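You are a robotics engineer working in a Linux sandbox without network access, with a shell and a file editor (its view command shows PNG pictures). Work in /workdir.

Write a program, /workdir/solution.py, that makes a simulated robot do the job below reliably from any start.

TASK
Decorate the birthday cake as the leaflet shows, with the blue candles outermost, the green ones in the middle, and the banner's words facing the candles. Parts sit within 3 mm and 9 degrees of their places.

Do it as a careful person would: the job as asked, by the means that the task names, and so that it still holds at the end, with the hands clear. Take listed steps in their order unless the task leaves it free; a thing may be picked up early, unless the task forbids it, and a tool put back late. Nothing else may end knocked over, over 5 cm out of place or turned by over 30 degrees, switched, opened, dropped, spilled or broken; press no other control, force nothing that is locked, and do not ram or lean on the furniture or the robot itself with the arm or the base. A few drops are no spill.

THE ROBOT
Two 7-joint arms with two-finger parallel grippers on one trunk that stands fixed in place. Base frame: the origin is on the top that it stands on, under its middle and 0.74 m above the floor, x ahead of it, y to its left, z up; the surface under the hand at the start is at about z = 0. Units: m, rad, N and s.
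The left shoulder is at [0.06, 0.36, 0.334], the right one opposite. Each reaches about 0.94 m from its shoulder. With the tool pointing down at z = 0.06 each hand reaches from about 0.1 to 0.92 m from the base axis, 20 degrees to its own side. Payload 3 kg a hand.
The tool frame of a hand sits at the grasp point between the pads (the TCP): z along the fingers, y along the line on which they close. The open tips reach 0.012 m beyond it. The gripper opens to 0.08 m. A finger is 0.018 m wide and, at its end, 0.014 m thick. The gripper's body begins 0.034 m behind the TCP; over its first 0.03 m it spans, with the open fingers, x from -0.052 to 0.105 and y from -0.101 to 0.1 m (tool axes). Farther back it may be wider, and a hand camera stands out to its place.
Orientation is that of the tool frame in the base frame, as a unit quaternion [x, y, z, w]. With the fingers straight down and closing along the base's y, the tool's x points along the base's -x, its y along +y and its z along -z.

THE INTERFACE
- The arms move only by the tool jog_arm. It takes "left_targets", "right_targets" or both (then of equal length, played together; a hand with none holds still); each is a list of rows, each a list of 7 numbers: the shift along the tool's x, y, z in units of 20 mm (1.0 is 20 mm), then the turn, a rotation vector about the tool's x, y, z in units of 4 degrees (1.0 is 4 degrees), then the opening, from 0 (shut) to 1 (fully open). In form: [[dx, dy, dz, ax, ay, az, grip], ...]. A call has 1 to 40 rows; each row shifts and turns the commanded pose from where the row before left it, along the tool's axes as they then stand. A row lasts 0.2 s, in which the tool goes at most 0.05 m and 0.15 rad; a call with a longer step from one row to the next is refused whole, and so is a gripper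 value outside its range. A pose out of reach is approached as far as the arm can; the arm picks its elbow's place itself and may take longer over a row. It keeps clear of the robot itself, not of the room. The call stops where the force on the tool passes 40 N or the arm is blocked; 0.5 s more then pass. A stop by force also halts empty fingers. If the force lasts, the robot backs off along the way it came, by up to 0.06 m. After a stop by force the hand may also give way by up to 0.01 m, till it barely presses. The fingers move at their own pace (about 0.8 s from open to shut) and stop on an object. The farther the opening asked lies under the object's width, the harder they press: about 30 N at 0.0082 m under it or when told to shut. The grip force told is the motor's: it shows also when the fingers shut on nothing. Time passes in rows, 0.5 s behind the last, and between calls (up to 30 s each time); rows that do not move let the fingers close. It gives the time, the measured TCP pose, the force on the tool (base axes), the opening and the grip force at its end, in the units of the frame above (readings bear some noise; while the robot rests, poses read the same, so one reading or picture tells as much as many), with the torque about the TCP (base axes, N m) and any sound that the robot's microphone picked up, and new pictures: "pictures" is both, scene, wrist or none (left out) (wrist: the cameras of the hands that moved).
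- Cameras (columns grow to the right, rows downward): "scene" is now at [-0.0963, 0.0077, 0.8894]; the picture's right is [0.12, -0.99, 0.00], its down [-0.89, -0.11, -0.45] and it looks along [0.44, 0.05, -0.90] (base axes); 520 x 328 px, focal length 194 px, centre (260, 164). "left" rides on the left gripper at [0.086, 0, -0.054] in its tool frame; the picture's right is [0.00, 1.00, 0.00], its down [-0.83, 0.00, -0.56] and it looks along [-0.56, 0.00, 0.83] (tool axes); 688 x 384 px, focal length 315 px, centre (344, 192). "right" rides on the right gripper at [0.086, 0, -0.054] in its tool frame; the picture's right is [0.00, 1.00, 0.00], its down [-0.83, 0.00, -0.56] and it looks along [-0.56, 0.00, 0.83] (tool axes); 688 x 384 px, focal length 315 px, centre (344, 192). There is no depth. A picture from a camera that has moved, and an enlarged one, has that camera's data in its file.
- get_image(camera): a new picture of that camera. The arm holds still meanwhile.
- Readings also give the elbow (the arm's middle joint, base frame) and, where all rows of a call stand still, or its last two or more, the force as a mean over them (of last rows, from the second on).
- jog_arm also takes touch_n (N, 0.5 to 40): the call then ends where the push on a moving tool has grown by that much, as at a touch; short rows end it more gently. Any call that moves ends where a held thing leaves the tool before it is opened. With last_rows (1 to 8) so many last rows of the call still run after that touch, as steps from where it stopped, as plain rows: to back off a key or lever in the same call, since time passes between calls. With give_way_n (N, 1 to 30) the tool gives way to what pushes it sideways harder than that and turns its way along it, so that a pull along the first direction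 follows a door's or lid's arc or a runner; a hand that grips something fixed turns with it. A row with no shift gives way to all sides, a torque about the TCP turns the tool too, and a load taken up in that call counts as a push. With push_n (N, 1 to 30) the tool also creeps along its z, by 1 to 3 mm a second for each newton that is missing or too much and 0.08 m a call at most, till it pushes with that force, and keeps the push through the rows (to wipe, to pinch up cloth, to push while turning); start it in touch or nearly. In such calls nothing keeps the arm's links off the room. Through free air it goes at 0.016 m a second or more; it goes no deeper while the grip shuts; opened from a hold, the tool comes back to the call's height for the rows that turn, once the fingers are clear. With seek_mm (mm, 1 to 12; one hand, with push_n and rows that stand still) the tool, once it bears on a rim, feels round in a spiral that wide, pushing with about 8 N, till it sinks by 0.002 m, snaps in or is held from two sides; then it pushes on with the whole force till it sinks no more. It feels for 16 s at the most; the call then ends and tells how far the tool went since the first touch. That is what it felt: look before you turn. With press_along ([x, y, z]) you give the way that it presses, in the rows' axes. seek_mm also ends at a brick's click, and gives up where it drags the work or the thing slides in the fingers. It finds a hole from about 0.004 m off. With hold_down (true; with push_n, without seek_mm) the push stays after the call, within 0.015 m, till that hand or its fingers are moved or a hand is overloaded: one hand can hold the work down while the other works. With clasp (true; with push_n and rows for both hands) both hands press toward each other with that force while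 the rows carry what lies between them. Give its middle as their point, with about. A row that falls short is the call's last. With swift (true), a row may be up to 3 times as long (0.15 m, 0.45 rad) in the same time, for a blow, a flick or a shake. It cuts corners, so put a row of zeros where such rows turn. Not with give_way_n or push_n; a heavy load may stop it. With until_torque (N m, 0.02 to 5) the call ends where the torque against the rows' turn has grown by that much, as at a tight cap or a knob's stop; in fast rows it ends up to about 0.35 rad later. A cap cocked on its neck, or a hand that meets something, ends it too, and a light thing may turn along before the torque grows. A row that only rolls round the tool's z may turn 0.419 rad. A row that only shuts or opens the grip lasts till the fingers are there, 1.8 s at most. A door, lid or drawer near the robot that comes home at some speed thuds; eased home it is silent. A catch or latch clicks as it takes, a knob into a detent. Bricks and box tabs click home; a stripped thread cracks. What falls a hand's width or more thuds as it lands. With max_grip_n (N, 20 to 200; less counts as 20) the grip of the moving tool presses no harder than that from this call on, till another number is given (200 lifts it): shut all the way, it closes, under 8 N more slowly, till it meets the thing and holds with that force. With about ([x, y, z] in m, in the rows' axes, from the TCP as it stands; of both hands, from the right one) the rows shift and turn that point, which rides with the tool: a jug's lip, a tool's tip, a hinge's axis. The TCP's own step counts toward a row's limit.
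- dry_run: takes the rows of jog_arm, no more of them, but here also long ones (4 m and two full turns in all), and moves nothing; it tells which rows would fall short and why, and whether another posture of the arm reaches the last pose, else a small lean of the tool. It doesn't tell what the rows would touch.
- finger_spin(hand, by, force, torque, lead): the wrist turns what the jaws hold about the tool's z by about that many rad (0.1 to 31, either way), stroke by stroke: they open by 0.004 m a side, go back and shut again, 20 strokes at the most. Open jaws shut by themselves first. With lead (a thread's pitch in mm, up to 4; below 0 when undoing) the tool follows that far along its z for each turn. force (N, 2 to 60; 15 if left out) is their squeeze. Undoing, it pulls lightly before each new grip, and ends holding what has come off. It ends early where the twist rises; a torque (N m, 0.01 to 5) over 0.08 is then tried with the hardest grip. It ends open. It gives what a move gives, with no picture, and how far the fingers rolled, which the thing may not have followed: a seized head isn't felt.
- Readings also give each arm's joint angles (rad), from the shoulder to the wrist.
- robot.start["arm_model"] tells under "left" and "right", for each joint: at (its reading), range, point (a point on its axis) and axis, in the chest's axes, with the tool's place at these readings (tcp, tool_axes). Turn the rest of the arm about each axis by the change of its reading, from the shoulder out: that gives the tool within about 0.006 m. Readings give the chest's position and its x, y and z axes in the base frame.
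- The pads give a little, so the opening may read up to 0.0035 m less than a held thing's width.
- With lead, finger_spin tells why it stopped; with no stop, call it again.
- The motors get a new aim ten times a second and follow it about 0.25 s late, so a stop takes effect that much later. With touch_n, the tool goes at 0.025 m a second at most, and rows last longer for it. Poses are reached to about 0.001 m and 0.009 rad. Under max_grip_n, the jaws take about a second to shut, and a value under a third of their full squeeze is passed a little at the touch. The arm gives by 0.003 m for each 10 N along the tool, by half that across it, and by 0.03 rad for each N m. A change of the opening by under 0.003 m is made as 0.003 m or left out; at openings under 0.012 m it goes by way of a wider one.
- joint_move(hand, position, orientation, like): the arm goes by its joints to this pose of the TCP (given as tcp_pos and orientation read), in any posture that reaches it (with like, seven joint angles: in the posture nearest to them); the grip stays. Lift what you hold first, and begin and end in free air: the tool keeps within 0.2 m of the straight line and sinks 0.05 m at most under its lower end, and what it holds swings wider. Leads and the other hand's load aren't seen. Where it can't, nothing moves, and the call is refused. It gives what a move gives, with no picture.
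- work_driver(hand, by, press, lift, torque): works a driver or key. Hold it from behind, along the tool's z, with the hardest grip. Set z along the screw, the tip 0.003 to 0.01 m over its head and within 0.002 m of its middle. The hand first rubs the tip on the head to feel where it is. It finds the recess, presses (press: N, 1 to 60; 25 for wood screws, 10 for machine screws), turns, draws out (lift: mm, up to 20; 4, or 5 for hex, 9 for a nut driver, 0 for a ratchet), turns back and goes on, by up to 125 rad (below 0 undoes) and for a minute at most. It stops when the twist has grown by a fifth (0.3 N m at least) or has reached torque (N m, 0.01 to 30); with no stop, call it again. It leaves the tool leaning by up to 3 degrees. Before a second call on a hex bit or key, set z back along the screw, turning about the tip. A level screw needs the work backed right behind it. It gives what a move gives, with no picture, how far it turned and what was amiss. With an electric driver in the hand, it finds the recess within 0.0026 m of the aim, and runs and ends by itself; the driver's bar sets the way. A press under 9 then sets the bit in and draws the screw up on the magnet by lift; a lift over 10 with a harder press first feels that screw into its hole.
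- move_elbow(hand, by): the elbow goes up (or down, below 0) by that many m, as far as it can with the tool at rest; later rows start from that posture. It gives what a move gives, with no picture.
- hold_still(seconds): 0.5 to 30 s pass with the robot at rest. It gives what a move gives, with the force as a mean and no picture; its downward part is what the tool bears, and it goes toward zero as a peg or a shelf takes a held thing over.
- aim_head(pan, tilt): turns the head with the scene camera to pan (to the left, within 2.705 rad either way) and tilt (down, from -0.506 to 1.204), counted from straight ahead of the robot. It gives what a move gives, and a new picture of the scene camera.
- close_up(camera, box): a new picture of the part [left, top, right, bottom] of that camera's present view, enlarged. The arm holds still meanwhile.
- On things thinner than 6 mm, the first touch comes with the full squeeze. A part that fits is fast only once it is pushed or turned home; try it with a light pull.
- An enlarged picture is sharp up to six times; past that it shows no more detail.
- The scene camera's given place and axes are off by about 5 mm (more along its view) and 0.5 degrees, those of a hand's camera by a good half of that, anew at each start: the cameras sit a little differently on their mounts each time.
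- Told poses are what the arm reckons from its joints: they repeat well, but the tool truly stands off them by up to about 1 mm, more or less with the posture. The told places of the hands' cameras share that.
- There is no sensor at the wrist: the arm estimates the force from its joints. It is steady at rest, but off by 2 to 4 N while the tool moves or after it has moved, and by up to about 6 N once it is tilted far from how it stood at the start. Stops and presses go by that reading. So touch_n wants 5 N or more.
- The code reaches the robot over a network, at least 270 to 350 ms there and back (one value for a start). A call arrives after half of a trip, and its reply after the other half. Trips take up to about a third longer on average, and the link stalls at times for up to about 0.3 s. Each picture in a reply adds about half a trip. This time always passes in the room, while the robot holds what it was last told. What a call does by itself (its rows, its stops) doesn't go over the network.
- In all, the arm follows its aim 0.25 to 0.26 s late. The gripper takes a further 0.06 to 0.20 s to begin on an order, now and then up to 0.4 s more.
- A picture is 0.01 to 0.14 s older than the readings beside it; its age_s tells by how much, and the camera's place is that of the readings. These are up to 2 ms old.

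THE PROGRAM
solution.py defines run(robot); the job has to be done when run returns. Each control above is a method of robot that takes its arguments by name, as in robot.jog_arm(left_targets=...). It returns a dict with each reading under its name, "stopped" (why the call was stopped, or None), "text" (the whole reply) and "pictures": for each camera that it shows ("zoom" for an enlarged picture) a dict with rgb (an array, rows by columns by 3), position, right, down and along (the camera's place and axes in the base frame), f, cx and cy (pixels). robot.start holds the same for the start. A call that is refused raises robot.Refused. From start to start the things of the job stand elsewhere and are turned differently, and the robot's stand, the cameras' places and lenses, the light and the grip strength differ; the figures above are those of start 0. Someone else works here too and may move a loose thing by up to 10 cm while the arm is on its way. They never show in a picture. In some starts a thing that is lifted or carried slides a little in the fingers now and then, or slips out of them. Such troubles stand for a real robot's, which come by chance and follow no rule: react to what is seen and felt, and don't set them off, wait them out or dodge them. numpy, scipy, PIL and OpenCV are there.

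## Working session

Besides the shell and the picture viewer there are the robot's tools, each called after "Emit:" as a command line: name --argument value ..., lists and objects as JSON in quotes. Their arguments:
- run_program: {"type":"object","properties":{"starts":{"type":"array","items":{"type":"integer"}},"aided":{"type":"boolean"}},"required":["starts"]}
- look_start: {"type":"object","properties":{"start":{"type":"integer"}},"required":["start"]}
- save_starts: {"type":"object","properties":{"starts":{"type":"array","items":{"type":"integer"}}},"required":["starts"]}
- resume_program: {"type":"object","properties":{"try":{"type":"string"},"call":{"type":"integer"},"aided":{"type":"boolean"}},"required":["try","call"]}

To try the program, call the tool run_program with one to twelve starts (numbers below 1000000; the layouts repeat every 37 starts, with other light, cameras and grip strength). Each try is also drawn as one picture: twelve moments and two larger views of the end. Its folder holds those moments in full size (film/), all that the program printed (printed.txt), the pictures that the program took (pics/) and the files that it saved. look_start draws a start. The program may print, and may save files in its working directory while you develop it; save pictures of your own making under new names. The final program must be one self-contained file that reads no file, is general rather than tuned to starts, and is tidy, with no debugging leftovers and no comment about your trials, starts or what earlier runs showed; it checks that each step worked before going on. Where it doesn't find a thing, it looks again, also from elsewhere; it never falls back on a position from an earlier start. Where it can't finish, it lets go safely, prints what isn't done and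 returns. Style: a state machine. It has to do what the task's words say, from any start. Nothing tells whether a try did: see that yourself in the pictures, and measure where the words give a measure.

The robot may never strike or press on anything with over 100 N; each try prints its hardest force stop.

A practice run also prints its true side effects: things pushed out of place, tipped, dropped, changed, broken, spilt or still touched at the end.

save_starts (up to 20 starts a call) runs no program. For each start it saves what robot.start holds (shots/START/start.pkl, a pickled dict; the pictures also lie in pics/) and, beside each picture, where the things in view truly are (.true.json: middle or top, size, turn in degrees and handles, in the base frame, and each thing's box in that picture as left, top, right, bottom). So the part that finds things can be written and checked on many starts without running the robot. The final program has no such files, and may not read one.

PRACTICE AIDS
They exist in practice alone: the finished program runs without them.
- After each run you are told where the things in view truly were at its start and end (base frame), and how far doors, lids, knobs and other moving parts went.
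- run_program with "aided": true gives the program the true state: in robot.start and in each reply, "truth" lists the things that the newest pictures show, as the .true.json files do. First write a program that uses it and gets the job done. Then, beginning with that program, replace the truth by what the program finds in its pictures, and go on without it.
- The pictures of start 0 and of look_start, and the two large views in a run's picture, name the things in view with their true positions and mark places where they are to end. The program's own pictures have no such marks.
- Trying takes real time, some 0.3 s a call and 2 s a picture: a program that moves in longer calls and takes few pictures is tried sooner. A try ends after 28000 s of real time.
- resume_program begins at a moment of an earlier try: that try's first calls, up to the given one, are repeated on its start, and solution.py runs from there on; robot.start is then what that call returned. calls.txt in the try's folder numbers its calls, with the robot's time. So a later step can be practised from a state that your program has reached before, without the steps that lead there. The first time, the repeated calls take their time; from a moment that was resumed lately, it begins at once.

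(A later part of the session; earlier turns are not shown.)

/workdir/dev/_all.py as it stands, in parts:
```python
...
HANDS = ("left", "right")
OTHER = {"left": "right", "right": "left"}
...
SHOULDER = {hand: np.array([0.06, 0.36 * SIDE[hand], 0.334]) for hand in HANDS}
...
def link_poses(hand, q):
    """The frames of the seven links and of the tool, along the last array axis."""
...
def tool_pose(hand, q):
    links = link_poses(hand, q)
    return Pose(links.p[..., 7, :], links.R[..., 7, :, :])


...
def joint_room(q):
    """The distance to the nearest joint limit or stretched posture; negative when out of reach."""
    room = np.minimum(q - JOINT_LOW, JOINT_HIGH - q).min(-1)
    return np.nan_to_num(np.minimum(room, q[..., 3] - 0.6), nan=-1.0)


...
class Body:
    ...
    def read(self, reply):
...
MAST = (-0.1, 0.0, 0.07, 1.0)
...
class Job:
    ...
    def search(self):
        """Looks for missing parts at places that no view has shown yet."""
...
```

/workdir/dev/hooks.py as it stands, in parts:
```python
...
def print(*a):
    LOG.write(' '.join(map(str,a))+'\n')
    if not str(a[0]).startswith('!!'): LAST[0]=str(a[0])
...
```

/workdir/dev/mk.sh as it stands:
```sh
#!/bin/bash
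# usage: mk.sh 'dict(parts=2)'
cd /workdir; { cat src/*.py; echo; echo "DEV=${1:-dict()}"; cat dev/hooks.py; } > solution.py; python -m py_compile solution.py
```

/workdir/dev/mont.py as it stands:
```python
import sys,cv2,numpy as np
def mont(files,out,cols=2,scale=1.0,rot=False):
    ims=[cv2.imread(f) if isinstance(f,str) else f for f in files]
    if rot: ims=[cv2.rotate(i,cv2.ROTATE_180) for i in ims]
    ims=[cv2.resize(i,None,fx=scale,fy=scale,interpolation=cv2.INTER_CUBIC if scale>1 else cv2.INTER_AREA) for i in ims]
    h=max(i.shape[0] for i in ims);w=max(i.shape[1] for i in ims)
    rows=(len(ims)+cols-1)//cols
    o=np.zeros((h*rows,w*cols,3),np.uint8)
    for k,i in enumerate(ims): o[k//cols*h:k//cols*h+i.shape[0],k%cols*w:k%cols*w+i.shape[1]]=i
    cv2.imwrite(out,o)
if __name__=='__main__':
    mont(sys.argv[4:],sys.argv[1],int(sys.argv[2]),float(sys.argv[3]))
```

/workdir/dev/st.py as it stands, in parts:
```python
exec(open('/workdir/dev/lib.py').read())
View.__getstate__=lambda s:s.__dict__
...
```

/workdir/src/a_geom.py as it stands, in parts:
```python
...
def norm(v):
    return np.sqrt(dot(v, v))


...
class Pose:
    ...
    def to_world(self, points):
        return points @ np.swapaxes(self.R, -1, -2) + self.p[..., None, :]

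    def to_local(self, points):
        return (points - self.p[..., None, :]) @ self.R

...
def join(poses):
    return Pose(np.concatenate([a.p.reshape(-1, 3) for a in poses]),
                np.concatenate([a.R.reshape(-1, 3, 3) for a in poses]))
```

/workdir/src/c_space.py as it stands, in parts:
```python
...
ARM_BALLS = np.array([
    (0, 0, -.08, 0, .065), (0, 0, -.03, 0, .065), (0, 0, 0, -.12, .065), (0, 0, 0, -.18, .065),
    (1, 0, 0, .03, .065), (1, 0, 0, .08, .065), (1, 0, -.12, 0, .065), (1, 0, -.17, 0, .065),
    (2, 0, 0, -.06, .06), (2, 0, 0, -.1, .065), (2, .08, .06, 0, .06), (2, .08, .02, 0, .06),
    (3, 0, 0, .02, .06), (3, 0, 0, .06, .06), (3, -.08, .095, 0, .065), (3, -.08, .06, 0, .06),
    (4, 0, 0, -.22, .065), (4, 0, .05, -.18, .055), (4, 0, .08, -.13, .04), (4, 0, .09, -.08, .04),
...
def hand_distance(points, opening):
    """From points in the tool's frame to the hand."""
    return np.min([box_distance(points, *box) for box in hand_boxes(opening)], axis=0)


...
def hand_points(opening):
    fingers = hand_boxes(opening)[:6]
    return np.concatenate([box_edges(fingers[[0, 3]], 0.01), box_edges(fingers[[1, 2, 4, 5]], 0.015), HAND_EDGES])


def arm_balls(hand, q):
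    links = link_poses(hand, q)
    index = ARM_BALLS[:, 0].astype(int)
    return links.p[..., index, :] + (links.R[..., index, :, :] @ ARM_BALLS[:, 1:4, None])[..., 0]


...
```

```bash
cd /workdir; dev/mk.sh 'dict(troubles=4)'; df -h /workdir | tail -1; du -sh runs
```

```text
/dev/vda        252G  2.2G   79G   3% /
735M	runs
```

Emit:
run_program --starts '[0,1,2,3,4,5,6,8]' --aided true

```text
start 0: the program ran to its end; ended at 220 s after 113 calls; force stops 0; side effects: none; picture: runs/013_start0/film.png
truly, at the start (base frame, m): birthday cake middle [0.351, 0.041, 0.047], turned -91.0 degrees; birthday banner middle [0.334, -0.259, 0.038], turned -97.0 degrees; cake leaflet middle [0.631, 0.039, 0.133], turned -85.0 degrees; candle stand middle [0.308, -0.256, 0.026], turned -97.0 degrees
truly, at the end (base frame, m): birthday cake middle [0.351, 0.041, 0.047], turned -91.0 degrees; sugar rose middle [0.337, 0.041, 0.086], turned -27.0 degrees; sugar rose middle [0.36, 0.075, 0.086], turned -167.0 degrees; sugar rose middle [0.378, 0.245, 0.02], turned 14.0 degrees; candle holder middle [0.151, 0.252, 0.008], turned 106.0 degrees; candle holder middle [0.153, 0.109, 0.013], turned 29.0 degrees; blue candle middle [0.288, -0.254, 0.043], turned -97.0 degrees; yellow candle middle [0.251, -0.189, 0.043], turned -97.0 degrees; green candle middle [0.237, -0.308, 0.043], turned -97.0 degrees; green candle middle [0.295, -0.194, 0.043], turned -97.0 degrees; yellow candle middle [0.281, -0.314, 0.043], turned -97.0 degrees; blue candle middle [0.244, -0.249, 0.043], turned -97.0 degrees; striped banner post middle [0.385, -0.188, 0.081], turned -97.0 degrees; striped banner post middle [0.367, -0.338, 0.081], turned -97.0 degrees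; birthday banner middle [0.334, -0.259, 0.038], turned -97.0 degrees; gold star middle [0.381, -0.237, 0.048], turned -97.0 degrees
done 2 t=219 real=580 cpu=82 ['25:no hand gets at the rose', '113:no hand gets at the rose', '113:no hand gets at the rose', '113:no hand gets at the rose']

start 1: the program ran to its end; ended at 672 s after 347 calls; force stops 0; side effects: ck holder1 is still touched; picture: runs/013_start1/film.png
truly, at the start (base frame, m): birthday cake middle [0.323, -0.055, 0.047], turned 92.0 degrees; sugar rose middle [0.541, 0.245, 0.02], turned 155.0 degrees; sugar rose middle [0.221, 0.282, 0.02], turned -101.0 degrees; sugar rose middle [0.169, 0.238, 0.02], turned 17.0 degrees; candle holder middle [0.514, 0.323, 0.013], turned 10.0 degrees; striped banner post middle [0.398, -0.226, 0.081], turned -87.0 degrees; striped banner post middle [0.406, -0.377, 0.081], turned -87.0 degrees; birthday banner middle [0.36, -0.305, 0.038], turned -87.0 degrees; gold star middle [0.403, -0.274, 0.048], turned -87.0 degrees; gold star middle [0.406, -0.33, 0.048], turned -87.0 degrees; cake leaflet middle [0.578, -0.045, 0.133], turned -88.0 degrees; rose stand middle [0.342, 0.203, 0.015], turned -96.0 degrees; candle stand middle [0.334, -0.306, 0.026], turned -87.0 degrees
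truly, at the end (base frame, m): birthday cake middle [0.323, -0.055, 0.047], turned 92.0 degrees; sugar rose middle [0.313, -0.021, 0.086], turned -118.0 degrees; sugar rose middle [0.336, -0.054, 0.086], turned 63.0 degrees; sugar rose middle [0.315, -0.09, 0.086], turned -7.0 degrees; candle holder middle [0.343, -0.122, 0.165], turned -36.0 degrees; candle holder middle [0.254, 0.435, 0.008], turned -178.0 degrees; candle holder middle [0.121, 0.177, 0.013], turned 75.0 degrees; candle holder middle [0.176, 0.366, 0.013], turned -125.0 degrees; blue candle middle [0.314, -0.307, 0.043], turned -87.0 degrees; green candle middle [0.311, -0.247, 0.043], turned -87.0 degrees; striped banner post middle [0.277, -0.116, 0.122], turned -88.0 degrees; striped banner post middle [0.273, 0.003, 0.122], turned -132.0 degrees; birthday banner middle [0.276, -0.057, 0.167], turned 91.0 degrees; gold star middle [0.277, -0.116, 0.205], turned 90.0 degrees; gold star middle [0.274, 0.003, 0.205], turned -88.0 degrees; candle stand middle [0.334, -0.306, 0.026], turned -87.0 degrees
done 8 t=671 real=1646 cpu=224 ['228:the right arm was stopped on its way: stopped (right hand): the arm was blocked; the commanded pose is now the measured one', '340:the right camera gets no view of the seat', '343:the right camera gets no view of the seat', '346:the right camera gets no view of the seat']

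start 2: the program ran to its end; ended at 714 s after 412 calls; force stops 0; side effects: ck holder4 is still touched; picture: runs/013_start2/film.png
truly, at the start (base frame, m): birthday cake middle [0.291, -0.04, 0.047], turned 176.0 degrees; sugar rose middle [0.625, 0.252, 0.02], turned 115.0 degrees; sugar rose middle [0.581, 0.367, 0.021], turned -29.0 degrees; sugar rose middle [0.187, 0.27, 0.02], turned 31.0 degrees; candle holder middle [0.5, 0.154, 0.008], turned 53.0 degrees; striped banner post middle [0.461, -0.276, 0.081], turned -112.0 degrees; striped banner post middle [0.405, -0.416, 0.081], turned -112.0 degrees; birthday banner middle [0.394, -0.331, 0.038], turned -112.0 degrees; gold star middle [0.445, -0.322, 0.048], turned -112.0 degrees; gold star middle [0.424, -0.374, 0.048], turned -112.0 degrees; cake leaflet middle [0.62, -0.048, 0.133], turned -87.0 degrees; candle stand middle [0.37, -0.321, 0.026], turned -112.0 degrees; rose stand middle [0.357, 0.255, 0.015], turned -90.0 degrees
truly, at the end (base frame, m): birthday cake middle [0.291, -0.04, 0.047], turned 176.0 degrees; sugar rose middle [0.256, -0.046, 0.086], turned 124.0 degrees; sugar rose middle [0.324, -0.051, 0.086], turned 113.0 degrees; sugar rose middle [0.292, -0.026, 0.086], turned 106.0 degrees; candle holder middle [0.142, 0.153, 0.013], turned 52.0 degrees; candle holder middle [0.5, 0.154, 0.008], turned 53.0 degrees; candle holder middle [0.473, 0.356, 0.013], turned 51.0 degrees; candle holder middle [0.36, -0.026, 0.166], turned -156.0 degrees; candle holder middle [0.097, 0.099, 0.012], turned 58.0 degrees; blue candle middle [0.351, -0.314, 0.043], turned -112.0 degrees; yellow candle middle [0.332, -0.241, 0.043], turned -112.0 degrees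; green candle middle [0.287, -0.352, 0.043], turned -112.0 degrees; green candle middle [0.374, -0.258, 0.043], turned -112.0 degrees; yellow candle middle [0.329, -0.369, 0.043], turned -112.0 degrees; blue candle middle [0.31, -0.297, 0.043], turned -112.0 degrees; striped banner post middle [0.347, -0.092, 0.122], turned -154.0 degrees
done 8 t=714 real=1726 cpu=189 ['88:the rose cannot be passed on', '102:the right hand did not get hold of the rose', '273:the seat of the teal banner at (0, 48) mm is not to be made out', '404:the left camera gets no view of the seat']

start 3: the program ran to its end; ended at 668 s after 361 calls; force stops 0; side effects: ck holder5 is still touched; picture: runs/013_start3/film.png
truly, at the start (base frame, m): birthday cake middle [0.302, 0.108, 0.047], turned 95.0 degrees; sugar rose middle [0.229, 0.314, 0.02], turned -104.0 degrees; candle holder middle [0.59, 0.365, 0.008], turned 14.0 degrees; candle holder middle [0.62, 0.275, 0.012], turned -23.0 degrees; striped banner post middle [0.425, -0.155, 0.081], turned -76.0 degrees; striped banner post middle [0.46, -0.302, 0.081], turned -76.0 degrees; birthday banner middle [0.402, -0.239, 0.038], turned -76.0 degrees; gold star middle [0.438, -0.202, 0.048], turned -76.0 degrees; gold star middle [0.451, -0.256, 0.048], turned -76.0 degrees; candle stand middle [0.377, -0.246, 0.026], turned -76.0 degrees; cake leaflet middle [0.629, 0.016, 0.133], turned -90.0 degrees
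truly, at the end (base frame, m): birthday cake middle [0.302, 0.108, 0.047], turned 95.0 degrees; sugar rose middle [0.316, 0.109, 0.086], turned -68.0 degrees; sugar rose middle [0.29, 0.141, 0.086], turned 46.0 degrees; sugar rose middle [0.297, 0.073, 0.086], turned -84.0 degrees; candle holder middle [0.456, 0.521, 0.013], turned -75.0 degrees; candle holder middle [0.18, 0.466, 0.012], turned 16.0 degrees; candle holder middle [0.326, 0.043, 0.165], turned 148.0 degrees; blue candle middle [0.357, -0.25, 0.043], turned -76.0 degrees; yellow candle middle [0.3, -0.202, 0.043], turned -77.0 degrees; green candle middle [0.328, -0.319, 0.043], turned -77.0 degrees; green candle middle [0.343, -0.192, 0.043], turned -77.0 degrees; yellow candle middle [0.371, -0.309, 0.043], turned -77.0 degrees; blue candle middle [0.314, -0.261, 0.043], turned -77.0 degrees; striped banner post middle [0.26, 0.044, 0.122], turned -55.0 degrees; striped banner post middle [0.25, 0.163, 0.122], turned -2.0 degrees; birthday banner middle [0.255, 0.104, 0.167], turned 94.0 degrees
done 8 t=667 real=1596 cpu=187 ['224:the yellow post at (60, 48) mm has not gone home', '265:the seat of the teal banner at (0, 48) mm is not to be made out', '357:the right camera gets no view of the seat', '360:the right camera gets no view of the seat']

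start 4: the program ran to its end; ended at 482 s after 190 calls; force stops 0; side effects: ck rose2 is still touched; picture: runs/013_start4/film.png
truly, at the start (base frame, m): birthday cake middle [0.261, -0.261, 0.047], turned 0.0 degrees; sugar rose middle [0.489, -0.146, 0.021], turned 14.0 degrees; sugar rose middle [0.406, -0.099, 0.02], turned -21.0 degrees; sugar rose middle [0.501, -0.237, 0.021], turned 34.0 degrees; candle holder middle [0.333, -0.08, 0.012], turned -7.0 degrees; candle holder middle [0.399, -0.365, 0.008], turned -136.0 degrees; candle holder middle [0.514, 0.117, 0.013], turned 97.0 degrees; striped banner post middle [0.356, -0.473, 0.081], turned -96.0 degrees; striped banner post middle [0.339, -0.623, 0.081], turned -96.0 degrees; birthday banner middle [0.306, -0.544, 0.038], turned -96.0 degrees; gold star middle [0.353, -0.521, 0.048], turned -96.0 degrees; gold star middle [0.347, -0.577, 0.048], turned -96.0 degrees; cake leaflet middle [0.625, -0.265, 0.133], turned -88.0 degrees; candle stand middle [0.28, -0.541, 0.026], turned -96.0 degrees; rose stand middle [0.357, 0.055, 0.015], turned -90.0 degrees
truly, at the end (base frame, m): birthday cake middle [0.261, -0.261, 0.047], turned 0.0 degrees; sugar rose middle [0.226, -0.253, 0.086], turned -105.0 degrees; sugar rose middle [0.261, -0.275, 0.086], turned -166.0 degrees; sugar rose middle [0.293, -0.253, 0.168], turned -93.0 degrees; candle holder middle [0.333, -0.08, 0.012], turned -7.0 degrees; candle holder middle [0.399, -0.365, 0.008], turned -136.0 degrees; candle holder middle [0.312, 0.217, 0.012], turned 170.0 degrees; blue candle middle [0.26, -0.539, 0.043], turned -96.0 degrees; yellow candle middle [0.222, -0.475, 0.043], turned -96.0 degrees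; green candle middle [0.209, -0.594, 0.043], turned -96.0 degrees; green candle middle [0.267, -0.479, 0.043], turned -96.0 degrees; yellow candle middle [0.254, -0.599, 0.043], turned -96.0 degrees; blue candle middle [0.215, -0.534, 0.043], turned -96.0 degrees; birthday banner middle [0.306, -0.544, 0.038], turned -96.0 degrees; rose stand middle [0.357, 0.055, 0.015], turned -90.0 degrees; cake leaflet middle [0.625, -0.265, 0.133], turned -88.0 degrees
done 2 t=482 real=1239 cpu=260 ['71:the left arm finds no way', '72:the left arm finds no way', '73:the left arm finds no way', '186:the left arm refused a move: it found no way there; nothing moved']

start 5: the program ran to its end; ended at 211 s after 125 calls; force stops 0; side effects: ck rose1 is still touched; picture: runs/013_start5/film.png
truly, at the start (base frame, m): birthday cake middle [0.306, -0.25, 0.047], turned 97.0 degrees; sugar rose middle [0.143, -0.036, 0.021], turned -73.0 degrees; sugar rose middle [0.563, 0.098, 0.021], turned 91.0 degrees; sugar rose middle [0.54, -0.084, 0.02], turned -28.0 degrees; candle holder middle [0.52, 0.188, 0.013], turned 46.0 degrees; striped banner post middle [0.329, -0.457, 0.081], turned -97.0 degrees; striped banner post middle [0.312, -0.607, 0.081], turned -97.0 degrees; birthday banner middle [0.278, -0.528, 0.038], turned -97.0 degrees; cake leaflet middle [0.593, -0.31, 0.133], turned -82.0 degrees; rose stand middle [0.357, 0.055, 0.015], turned -90.0 degrees; candle stand middle [0.253, -0.525, 0.026], turned -97.0 degrees
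truly, at the end (base frame, m): birthday cake middle [0.306, -0.25, 0.047], turned 97.0 degrees; sugar rose middle [0.321, -0.249, 0.086], turned 4.0 degrees; sugar rose middle [0.303, -0.281, 0.163], turned -112.0 degrees; blue candle middle [0.233, -0.523, 0.043], turned -97.0 degrees; yellow candle middle [0.195, -0.458, 0.043], turned -97.0 degrees; green candle middle [0.181, -0.577, 0.043], turned -97.0 degrees; green candle middle [0.24, -0.463, 0.043], turned -97.0 degrees; yellow candle middle [0.226, -0.583, 0.043], turned -97.0 degrees; blue candle middle [0.188, -0.518, 0.043], turned -97.0 degrees; striped banner post middle [0.329, -0.457, 0.081], turned -97.0 degrees; striped banner post middle [0.312, -0.607, 0.081], turned -97.0 degrees; birthday banner middle [0.278, -0.528, 0.038], turned -97.0 degrees; gold star middle [0.325, -0.505, 0.048], turned -97.0 degrees; gold star middle [0.319, -0.561, 0.048], turned -97.0 degrees; cake leaflet middle [0.593, -0.31, 0.133], turned -82.0 degrees; candle stand middle [0.253, -0.525, 0.026], turned -97.0 degrees
done 1 t=210 real=534 cpu=69 ['28:no hand gets at the rose', '103:the left arm refused a move: it found no way there; nothing moved', '107:the left arm refused a move: it found no way there; nothing moved', '110:the left arm refused a move: it found no way there; nothing moved']

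start 6: the program ran to its end; ended at 757 s after 431 calls; force stops 0; side effects: ck holder2 is still touched; picture: runs/013_start6/film.png
truly, at the start (base frame, m): birthday cake middle [0.365, -0.339, 0.047], turned -88.0 degrees; sugar rose middle [0.182, -0.02, 0.02], turned 148.0 degrees; sugar rose middle [0.488, -0.05, 0.02], turned 6.0 degrees; sugar rose middle [0.506, -0.127, 0.021], turned -154.0 degrees; candle holder middle [0.516, -0.164, 0.008], turned -169.0 degrees; candle holder middle [0.638, -0.072, 0.013], turned 85.0 degrees; blue candle middle [0.205, -0.589, 0.043], turned -97.0 degrees; yellow candle middle [0.168, -0.524, 0.043], turned -97.0 degrees; green candle middle [0.152, -0.643, 0.043], turned -97.0 degrees; green candle middle [0.212, -0.53, 0.043], turned -97.0 degrees; yellow candle middle [0.197, -0.649, 0.043], turned -97.0 degrees; blue candle middle [0.16, -0.583, 0.043], turned -97.0 degrees; striped banner post middle [0.302, -0.525, 0.081], turned -97.0 degrees; striped banner post middle [0.282, -0.675, 0.081], turned -97.0 degrees; birthday banner middle [0.25, -0.595, 0.038], turned -97.0 degrees; gold star middle [0.297, -0.573, 0.048], turned -97.0 degrees
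truly, at the end (base frame, m): birthday cake middle [0.365, -0.339, 0.047], turned -88.0 degrees; sugar rose middle [0.374, -0.372, 0.086], turned 149.0 degrees; sugar rose middle [0.351, -0.34, 0.086], turned -28.0 degrees; sugar rose middle [0.371, -0.305, 0.086], turned 7.0 degrees; candle holder middle [0.293, -0.184, 0.008], turned 36.0 degrees; candle holder middle [0.312, -0.292, 0.165], turned -2.0 degrees; candle holder middle [0.516, -0.164, 0.008], turned -169.0 degrees; candle holder middle [0.638, -0.072, 0.013], turned 85.0 degrees; candle holder middle [0.344, -0.272, 0.084], turned 8.0 degrees; green candle middle [0.212, -0.53, 0.043], turned -97.0 degrees; striped banner post middle [0.409, -0.277, 0.122], turned -88.0 degrees; striped banner post middle [0.415, -0.398, 0.122], turned -73.0 degrees; birthday banner middle [0.412, -0.337, 0.167], turned -86.0 degrees; gold star middle [0.414, -0.397, 0.205], turned -88.0 degrees; rose stand middle [0.357, -0.045, 0.015], turned -90.0 degrees; cake leaflet middle [0.641, -0.33, 0.133], turned -90.0 degrees
done 9 t=757 real=1813 cpu=188 ['138:the rose has slid in the fingers', '407:the right arm refused a move: it found no way there; nothing moved', '412:the right arm refused a move: it found no way there; nothing moved', '417:the right arm refused a move: it found no way there; nothing moved']

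start 8: the program ran to its end; ended at 233 s after 126 calls; force stops 0; side effects: ck rose2 is still touched; picture: runs/013_start8/film.png
truly, at the start (base frame, m): birthday cake middle [0.336, -0.157, 0.047], turned -84.0 degrees; sugar rose middle [0.481, 0.105, 0.02], turned 153.0 degrees; sugar rose middle [0.464, 0.319, 0.02], turned 85.0 degrees; sugar rose middle [0.513, 0.196, 0.021], turned -65.0 degrees; blue candle middle [0.327, -0.418, 0.043], turned -96.0 degrees; green candle middle [0.334, -0.358, 0.043], turned -96.0 degrees; yellow candle middle [0.321, -0.477, 0.043], turned -96.0 degrees; striped banner post middle [0.423, -0.351, 0.081], turned -96.0 degrees; striped banner post middle [0.406, -0.501, 0.081], turned -96.0 degrees; birthday banner middle [0.373, -0.423, 0.038], turned -96.0 degrees; gold star middle [0.42, -0.4, 0.048], turned -96.0 degrees; gold star middle [0.414, -0.455, 0.048], turned -96.0 degrees; cake leaflet middle [0.619, -0.151, 0.133], turned -84.0 degrees; candle stand middle [0.347, -0.42, 0.026], turned -96.0 degrees; rose stand middle [0.357, 0.155, 0.015], turned -90.0 degrees
truly, at the end (base frame, m): birthday cake middle [0.336, -0.157, 0.047], turned -84.0 degrees; sugar rose middle [0.481, 0.105, 0.02], turned 153.0 degrees; sugar rose middle [0.322, -0.159, 0.086], turned 157.0 degrees; sugar rose middle [0.555, 0.25, 0.101], turned -64.0 degrees; candle holder middle [0.143, 0.208, 0.012], turned 147.0 degrees; candle holder middle [0.33, 0.254, 0.026], turned 165.0 degrees; candle holder middle [0.099, 0.089, 0.008], turned -29.0 degrees; striped banner post middle [0.423, -0.351, 0.081], turned -96.0 degrees; striped banner post middle [0.406, -0.501, 0.081], turned -96.0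 degrees; birthday banner middle [0.373, -0.423, 0.038], turned -96.0 degrees; candy cane middle [0.467, 0.411, 0.044], turned -90.0 degrees; pointed tree cookie middle [0.512, 0.443, 0.054], turned -90.0 degrees; cake leaflet middle [0.619, -0.151, 0.133], turned -84.0 degrees; candy cane middle [0.427, 0.411, 0.044], turned -90.0 degrees; rose stand middle [0.357, 0.155, 0.015], turned -90.0 degrees; gingerbread fence middle [0.382, 0.443, 0.03], turned -90.0 degrees
done 1 t=232 real=549 cpu=79 ['34:the rose is no longer there', '79:the red rose at (0, -14) mm has not gone home', '116:the left hand did not get hold of the rose', '126:the rose cannot be passed on']
```

```bash
cd /workdir; cat > dev/tr.sh <<'E'
#!/bin/bash
# tr.sh run [before] [which]: context before troubles
awk -v B=${2:-8} -v W="${3:-}" '{ if ($0 !~ /^      alt/) {buf[++n]=$0} } /!! TROUBLE/{k++; if (W=="" || index(","W",", ","k",")) {for(i=n-B;i<n;i++) if(i>last) print substr(buf[i],1,'${4:-190}'); print "-----"}; last=n}' /workdir/runs/$1/log.txt
E
chmod +x dev/tr.sh; grep -h -E "MOVED|SOUND" runs/013*/log.txt | cut -c1-200; dev/tr.sh 013_start1 9 1; dev/tr.sh 013_start4 3 4 330;  dev/tr.sh 013_start5 5 2 330; dev/tr.sh 013_start6 5 2 330
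```

```text
    [223] jog left n=1 d=[0. 0. 0.] g=0.0 open=2.7 F=[-0.5  0.3  0.9] 
    [224] jog left n=8 d=[ -0.7   0.2 -80. ] g=0.0 open=2.7 F=[ 0.8 -0.2 -0.8] 
== carry call=224 t=429 real=1047 cpu=119 pics=96 seat=the teal banner at (0, 48) mm
  fit#69 measure_held banner q=0.89 sup=[0.89] seen=[179] strain=0.5 d=[ 0.2  0.1 -0.5] rot=0.8 at=[ 360.3 -304.4  117.7] tilt=0.7
== align call=225 t=429 real=1049 cpu=119 pics=97 seat=the teal banner at (0, 48) mm
  reach left w=3 lean=1 cost=1.0 at=[274.3 -57.1 176. ] z=[-0.0, 0.02, -1.0]
    [226] move left [274.3 -57.1 256. ] dq=0.02 open=2.7 
    [228] move right [457.8 -34.6 290.3] dq=0.07 open=38.2 stopped (right hand): the arm was blocked; the commanded pose is now the measured one
the right arm was stopped on its way: stopped (right hand): the arm was blocked; the commanded pose is now the measured one
-----
    [186] move left [189.8 -50.8 161.7] dq=0.05 open=16.3 
    REFUSED joint_move it found no way there; nothing moved [0.064, -0.317, 1.472, 2.751, 0.221, 0.179, -0.413] from {'left': [-0.012, -0.286, 1.415, 2.73, 0.309, 0.316, -0.654], 'right': [0.403, -0.077, 0.058, 2.599, -0.031, 1.429, -3.19]}
the left arm refused a move: it found no way there; nothing moved
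-----
    REFUSED joint_move it found no way there; nothing moved [1.516, 0.607, -0.359, 1.63, 0.239, 0.934, -1.68] from {'left': [1.395, 0.588, -0.251, 1.644, 0.227, 0.953, -1.593], 'right': [-0.473, -0.358, 0.038, 2.016, -0.033, 1.627, -0.239]}
    [103] move left [ 306.7 -279.   182.1] dq=0.06 open=27.6 
    REFUSED joint_move it found no way there; nothing moved [1.516, 0.607, -0.359, 1.63, 0.239, 0.934, -1.68] from {'left': [1.407, 0.59, -0.248, 1.639, 0.195, 0.939, -1.614], 'right': [-0.473, -0.358, 0.038, 2.016, -0.033, 1.627, -0.239]}
    REFUSED joint_move it found no way there; nothing moved [1.461, 0.599, -0.303, 1.635, 0.217, 0.937, -1.647] from {'left': [1.407, 0.59, -0.248, 1.639, 0.195, 0.939, -1.614], 'right': [-0.473, -0.358, 0.038, 2.016, -0.033, 1.627, -0.239]}
the left arm refused a move: it found no way there; nothing moved
-----
    REFUSED joint_move it found no way there; nothing moved [-0.739, -0.172, 0.117, 2.326, 0.203, 1.495, 0.491] from {'left': [1.189, 0.607, 0.016, 1.581, -0.007, 0.939, 0.721], 'right': [-0.616, -0.771, 0.005, 2.395, 0.035, 1.127, 0.209]}
    REFUSED joint_move it found no way there; nothing moved [-0.677, -0.472, 0.061, 2.36, 0.119, 1.311, 0.35] from {'left': [1.189, 0.607, 0.016, 1.581, -0.007, 0.939, 0.721], 'right': [-0.616, -0.771, 0.005, 2.395, 0.035, 1.127, 0.209]}
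    [407] move right [ 391.8 -578.4  459.7] dq=0.02 open=16.3 
    REFUSED joint_move it found no way there; nothing moved [-0.677, -0.472, 0.061, 2.36, 0.119, 1.311, 0.35] from {'left': [1.189, 0.607, 0.016, 1.583, -0.007, 0.939, 0.721], 'right': [-0.623, -0.621, 0.014, 2.379, 0.066, 1.215, 0.291]}
the right arm refused a move: it found no way there; nothing moved
-----
```

```bash
cd /workdir; cat > dev/t_ref.py <<'E'
exec(open('/workdir/dev/lib.py').read())
import re,sys
def rep(h,q,o,tag):
    a=arm_balls(h,q); b=arm_balls(OTHER[h],o); r=ARM_BALLS[:,4]
    d=norm(a[:,None]-b)-r[:,None]-r; i,j=np.unravel_index(d.argmin(),d.shape)
    t=tool_pose(h,q); hd=hand_distance(t.to_local(b),.038)-r
    t2=tool_pose(OTHER[h],o); hd2=hand_distance(t2.to_local(a),.016)-r
    hh=hand_distance(t2.to_local(t.to_world(hand_points(.038))),.016).min()
    own=hand_distance(t.to_local(a[:20]),.02)-r[:20]
    wr=norm(a[:8,None]-a[None,16:])-r[:8,None]-r[16:]
    mast=(norm(a[:,:2]-MAST[:2])-r-MAST[2]).min()
    hp=t.to_world(hand_points(.02)); base=min((norm(hp[:,:2]-SHOULDER[x][:2])-.08).min() for x in HANDS); ab=(norm(a[16:,:2]-SHOULDER[OTHER[h]][:2])-.08-r[16:]).min()
    print(tag,h,f'balls {d.min():.3f} {i} {j} hand-oballs {hd.min():.3f} {hd.argmin()} balls-ohand {hd2.min():.3f} {hd2.argmin()} hh {hh:.3f} own {own.min():.3f} {own.argmin()} wr {wr.min():.3f} mast {mast:.3f} base {base:.3f} {ab:.3f}',t.p.round(3),'room',joint_room(q).round(2))
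for run in sys.argv[1:]:
    seen=set()
    for l in open(f'/workdir/runs/{run}/log.txt'):
        m=re.search(r'REFUSED.*?(\[.*?\]) from (\{.*\})',l)
        if m and m.group(1) not in seen:
            seen.add(m.group(1)); q=np.array(eval(m.group(1))); Q={k:np.array(v) for k,v in eval(m.group(2)).items()}
            h=min(HANDS,key=lambda h:norm(Q[h]-q)); rep(h,q,Q[OTHER[h]],run+' goal'); 
            if len(seen)%2: rep(h,Q[h],Q[OTHER[h]],run+' from')
E
python dev/t_ref.py 013_start4 013_start5 013_start6 | cut -c1-220 | awk 'NR<=9 || (NR>16 && NR<24) || NR>30' | head -34; grep -c REFUSED runs/013*/log.txt
```

```text
013_start4 goal left balls 0.147 24 5 hand-oballs 0.097 21 balls-ohand 0.180 24 hh 0.058 own 0.102 19 wr 0.093 mast 0.043 base 0.167 0.199 [ 0.143 -0.076  0.168] room 0.29
013_start4 from left balls 0.242 22 21 hand-oballs 0.234 21 balls-ohand 0.264 24 hh 0.202 own 0.077 19 wr 0.111 mast 0.215 base 0.157 0.518 [0.304 0.142 0.16 ] room 0.42
013_start5 goal left balls 0.066 22 5 hand-oballs 0.079 5 balls-ohand 0.174 23 hh 0.209 own 0.087 19 wr 0.203 mast 0.047 base 0.116 0.111 [ 0.302 -0.286  0.186] room 1.03
013_start5 from left balls 0.108 22 5 hand-oballs 0.115 5 balls-ohand 0.173 23 hh 0.222 own 0.090 19 wr 0.201 mast 0.075 base 0.148 0.156 [ 0.322 -0.259  0.176] room 1.06
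013_start5 goal left balls 0.073 22 5 hand-oballs 0.084 5 balls-ohand 0.173 23 hh 0.212 own 0.088 19 wr 0.203 mast 0.055 base 0.120 0.119 [ 0.304 -0.282  0.182] room 1.04
013_start5 goal left balls 0.076 22 5 hand-oballs 0.076 5 balls-ohand 0.178 23 hh 0.209 own 0.094 19 wr 0.202 mast 0.089 base 0.114 0.111 [ 0.301 -0.286  0.185] room 1.05
013_start5 from left balls 0.079 22 5 hand-oballs 0.088 5 balls-ohand 0.172 23 hh 0.213 own 0.089 19 wr 0.202 mast 0.064 base 0.124 0.126 [ 0.307 -0.279  0.182] room 1.04
013_start5 goal left balls 0.077 22 5 hand-oballs 0.082 5 balls-ohand 0.175 23 hh 0.213 own 0.091 19 wr 0.202 mast 0.076 base 0.120 0.120 [ 0.304 -0.281  0.181] room 1.04
013_start5 goal left balls 0.077 22 5 hand-oballs 0.079 5 balls-ohand 0.177 23 hh 0.213 own 0.093 19 wr 0.202 mast 0.083 base 0.117 0.115 [ 0.302 -0.283  0.182] room 1.04
013_start5 goal left balls 0.077 22 5 hand-oballs 0.079 5 balls-ohand 0.177 23 hh 0.213 own 0.093 19 wr 0.202 mast 0.081 base 0.117 0.116 [ 0.302 -0.282  0.181] room 1.05
013_start6 goal right balls -0.081 21 24 hand-oballs -0.037 21 balls-ohand -0.020 21 hh 0.052 own 0.092 19 wr 0.107 mast 0.179 base 0.252 0.308 [0.376 0.071 0.216] room 0.33
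013_start6 from right balls 0.101 5 23 hand-oballs 0.393 23 balls-ohand 0.136 5 hh 0.442 own 0.098 19 wr 0.133 mast 0.101 base 0.187 0.557 [ 0.427 -0.56   0.479] room 0.6
013_start6 goal right balls 0.074 5 22 hand-oballs 0.160 24 balls-ohand 0.055 5 hh 0.067 own 0.087 19 wr 0.152 mast 0.244 base 0.185 0.837 [ 0.337 -0.451  0.176] room 0.78
013_start6 goal right balls 0.076 5 22 hand-oballs 0.142 24 balls-ohand 0.057 5 hh 0.122 own 0.109 19 wr 0.145 mast 0.224 base 0.236 0.711 [ 0.385 -0.545  0.295] room 0.71
013_start6 from right balls 0.080 5 22 hand-oballs 0.164 23 balls-ohand 0.061 5 hh 0.209 own 0.106 19 wr 0.137 mast 0.095 base 0.174 0.573 [ 0.38  -0.578  0.522] room 0.64
013_start6 goal right balls 0.078 5 22 hand-oballs 0.143 23 balls-ohand 0.059 5 hh 0.158 own 0.110 19 wr 0.141 mast 0.165 base 0.217 0.638 [ 0.396 -0.573  0.4  ] room 0.68
013_start6 from right balls 0.088 5 22 hand-oballs 0.142 23 balls-ohand 0.070 5 hh 0.168 own 0.109 19 wr 0.147 mast 0.159 base 0.210 0.605 [ 0.404 -0.566  0.446] room 0.73
013_start6 goal right balls 0.076 5 22 hand-oballs 0.149 24 balls-ohand 0.058 5 hh 0.126 own 0.097 19 wr 0.139 mast 0.185 base 0.215 0.636 [ 0.394 -0.56   0.34 ] room 0.66
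runs/013_start0/log.txt:0
runs/013_start1/log.txt:1
runs/013_start2/log.txt:8
runs/013_start3/log.txt:1
runs/013_start4/log.txt:4
runs/013_start5/log.txt:15
runs/013_start6/log.txt:14
runs/013_start8/log.txt:0
```

```bash
cd /workdir; cat > dev/t_ref.py <<'E'
exec(open('/workdir/dev/lib.py').read())
import re,sys
def segs(h,q):
    L=link_poses(h,q).p; P=[SHOULDER[h]*(1,1,0),L[0],L[3],L[4],L[6],L[7]]
    return [np.linspace(a,b,25) for a,b in zip(P,P[1:])]
N=['base','upper','fore','wrist','hand']
def rep(h,q,o,tag):
    A,B=segs(h,q),segs(OTHER[h],o)
    D=sorted((norm(a[:,None]-b).min(),N[i],N[j]) for i,a in enumerate(A) for j,b in enumerate(B))
    chest=[(norm(a[:,:2]).min()) for a in A[1:]]
    print(tag,h[0],' '.join(f'{a}-{b} {d:.3f}' for d,a,b in D[:4]),'| axis',np.round(chest,3),'q',q.round(2))
for run in sys.argv[1:]:
    rows=[]
    for l in open(f'/workdir/runs/{run}/log.txt'):
        m=re.search(r'REFUSED.*?(\[.*?\]) from (\{.*\})',l)
        if m:
            q=np.array(eval(m.group(1))); Q={k:np.array(v) for k,v in eval(m.group(2)).items()}
            h=min(HANDS,key=lambda h:norm(Q[h]-q)+(norm(tool_pose(h,q).p[:2]-(.35,0))>.5)*9); rows.append((h,q,Q))
    for i,(h,q,Q) in enumerate(rows):
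        last=i==len(rows)-1 or norm(rows[i+1][2][OTHER[h]]-Q[OTHER[h]])>.05
        if last: rep(h,q,Q[OTHER[h]],run[2:]+' NO '); rep(h,Q[h],Q[OTHER[h]],run[2:]+' ok ')
E
python dev/t_ref.py 012_start3 013_start1 013_start2 013_start3 013_start4 013_start5 013_start6 | cut -c1-220
```

```text
2_start3 NO  r hand-base 0.199 fore-base 0.252 fore-upper 0.252 wrist-base 0.252 | axis [0.182 0.18  0.379 0.405] q [ 1.23  0.82 -0.02  1.36  0.37  1.16 -1.85]
2_start3 ok  r hand-base 0.222 wrist-base 0.271 wrist-upper 0.271 fore-base 0.271 | axis [0.202 0.198 0.372 0.4  ] q [ 1.13  0.75  0.08  1.47  0.26  1.09 -1.79]
2_start3 NO  r hand-base 0.194 wrist-base 0.236 wrist-upper 0.236 fore-base 0.237 | axis [0.2   0.198 0.402 0.406] q [ 1.08  0.95  0.27  1.11 -0.03  1.39  0.77]
2_start3 ok  r hand-base 0.249 hand-hand 0.257 wrist-hand 0.257 hand-upper 0.280 | axis [0.227 0.225 0.418 0.417] q [ 0.98  0.87  0.3   1.17 -0.06  1.44  0.74]
3_start1 NO  r hand-hand 0.371 hand-wrist 0.371 hand-fore 0.392 base-hand 0.416 | axis [0.365 0.508 0.593 0.461] q [-1.17  0.37  1.04  2.54  1.17  1.61 -3.36]
3_start1 ok  r hand-hand 0.313 hand-wrist 0.313 hand-fore 0.359 base-hand 0.416 | axis [0.219 0.219 0.492 0.363] q [-1.16 -0.57  1.03  2.96  1.22  1.81 -1.68]
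3_start2 NO  l hand-hand 0.252 hand-wrist 0.252 hand-fore 0.339 fore-hand 0.393 | axis [0.365 0.472 0.66  0.517] q [-0.    0.6   0.04  1.99  1.41  2.41 -3.03]
3_start2 ok  l hand-hand 0.304 hand-wrist 0.357 fore-hand 0.405 fore-wrist 0.405 | axis [0.365 0.444 0.645 0.512] q [-0.07  0.36  0.07  2.18  0.64  1.53 -1.7 ]
3_start2 NO  r hand-hand 0.285 wrist-hand 0.419 hand-wrist 0.460 fore-hand 0.462 | axis [0.365 0.446 0.578 0.413] q [-0.08  0.42  0.19  2.26  1.21  2.21 -0.68]
3_start2 ok  r hand-hand 0.629 base-hand 0.668 upper-hand 0.668 wrist-hand 0.691 | axis [0.365 0.392 0.493 0.547] q [ 0.13 -0.72 -0.15  2.22 -0.32  1.47 -0.06]
3_start2 NO  l hand-base 0.530 hand-upper 0.532 hand-hand 0.636 hand-fore 0.671 | axis [0.365 0.41  0.498 0.305] q [-0.12  0.22  0.3   2.54  1.02  2.04  1.67]
3_start2 ok  l hand-base 0.586 hand-upper 0.586 hand-hand 0.606 hand-wrist 0.670 | axis [0.365 0.445 0.577 0.413] q [-0.07  0.42  0.18  2.26  1.22  2.22 -0.69]
3_start2 NO  r base-hand 0.472 upper-hand 0.493 hand-hand 0.571 fore-hand 0.629 | axis [0.344 0.342 0.392 0.423] q [-0.18 -1.35  0.01  2.72 -0.28  1.15 -0.74]
3_start2 ok  r hand-hand 0.444 base-hand 0.472 upper-hand 0.493 wrist-hand 0.543 | axis [0.36  0.341 0.387 0.421] q [ 0.03 -1.06  0.11  2.74 -0.17  0.99 -0.65]
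3_start2 NO  r hand-hand 0.377 wrist-hand 0.532 fore-hand 0.532 hand-wrist 0.559 | axis [0.365 0.389 0.528 0.422] q [ 0.15  0.13 -0.02  2.54  1.28  1.46  1.72]
3_start2 ok  r hand-hand 0.669 wrist-hand 0.684 fore-hand 0.700 upper-base 0.716 | axis [0.347 0.346 0.442 0.486] q [-0.15 -1.03  0.01  2.78 -0.28  0.96  0.41]
3_start3 NO  r hand-base 0.257 hand-upper 0.295 fore-upper 0.414 wrist-upper 0.414 | axis [0.331 0.324 0.388 0.368] q [ 0.39  0.65  0.68  1.87  0.84  0.99 -0.23]
3_start3 ok  r hand-base 0.182 hand-upper 0.235 wrist-base 0.238 wrist-upper 0.239 | axis [0.308 0.299 0.382 0.393] q [ 0.5   1.23  1.14  1.41 -0.84  1.23 -1.23]
3_start4 NO  l hand-hand 0.232 hand-base 0.296 hand-fore 0.318 wrist-fore 0.318 | axis [0.286 0.09  0.08  0.091] q [ 0.06 -0.32  1.47  2.75  0.22  0.18 -0.41]
3_start4 ok  l hand-hand 0.227 hand-fore 0.280 wrist-fore 0.280 hand-wrist 0.286 | axis [0.278 0.122 0.123 0.149] q [-0.01 -0.29  1.42  2.73  0.31  0.32 -0.65]
3_start5 NO  l hand-base 0.253 hand-upper 0.253 wrist-upper 0.254 wrist-base 0.257 | axis [0.189 0.175 0.333 0.411] q [ 1.27  0.58 -0.07  1.65  0.03  0.91 -1.53]
3_start5 ok  l hand-base 0.253 hand-upper 0.253 wrist-upper 0.255 wrist-base 0.258 | axis [0.188 0.174 0.333 0.411] q [ 1.28  0.58 -0.08  1.65  0.04  0.91 -1.54]
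3_start6 NO  r fore-hand 0.097 fore-wrist 0.097 wrist-hand 0.098 wrist-wrist 0.098 | axis [0.317 0.282 0.296 0.311] q [ 0.43  0.09  0.44  2.64 -0.23 -0.25 -2.27]
3_start6 ok  r upper-hand 0.304 upper-wrist 0.304 base-hand 0.304 base-wrist 0.304 | axis [0.269 0.269 0.548 0.618] q [-0.65 -0.67  0.19  2.43 -0.14  1.02 -1.76]
3_start6 NO  l hand-base 0.429 hand-upper 0.442 wrist-upper 0.464 wrist-base 0.471 | axis [0.317 0.282 0.296 0.311] q [ 0.43  0.09  0.44  2.64 -0.23 -0.25 -2.27]
3_start6 ok  l hand-base 0.363 hand-upper 0.377 wrist-upper 0.377 wrist-base 0.379 | axis [0.285 0.222 0.231 0.259] q [ 0.97  0.11  0.12  2.59 -0.13  0.25 -1.48]
3_start6 NO  r fore-hand 0.259 fore-wrist 0.259 upper-wrist 0.259 upper-hand 0.261 | axis [0.325 0.325 0.636 0.685] q [-0.74 -0.35  0.26  2.38 -0.09  1.34  0.02]
3_start6 ok  r base-hand 0.261 upper-hand 0.261 upper-wrist 0.263 base-wrist 0.266 | axis [0.32  0.32  0.615 0.692] q [-0.58 -0.43  0.13  2.34 -0.19  1.35  0.19]
```

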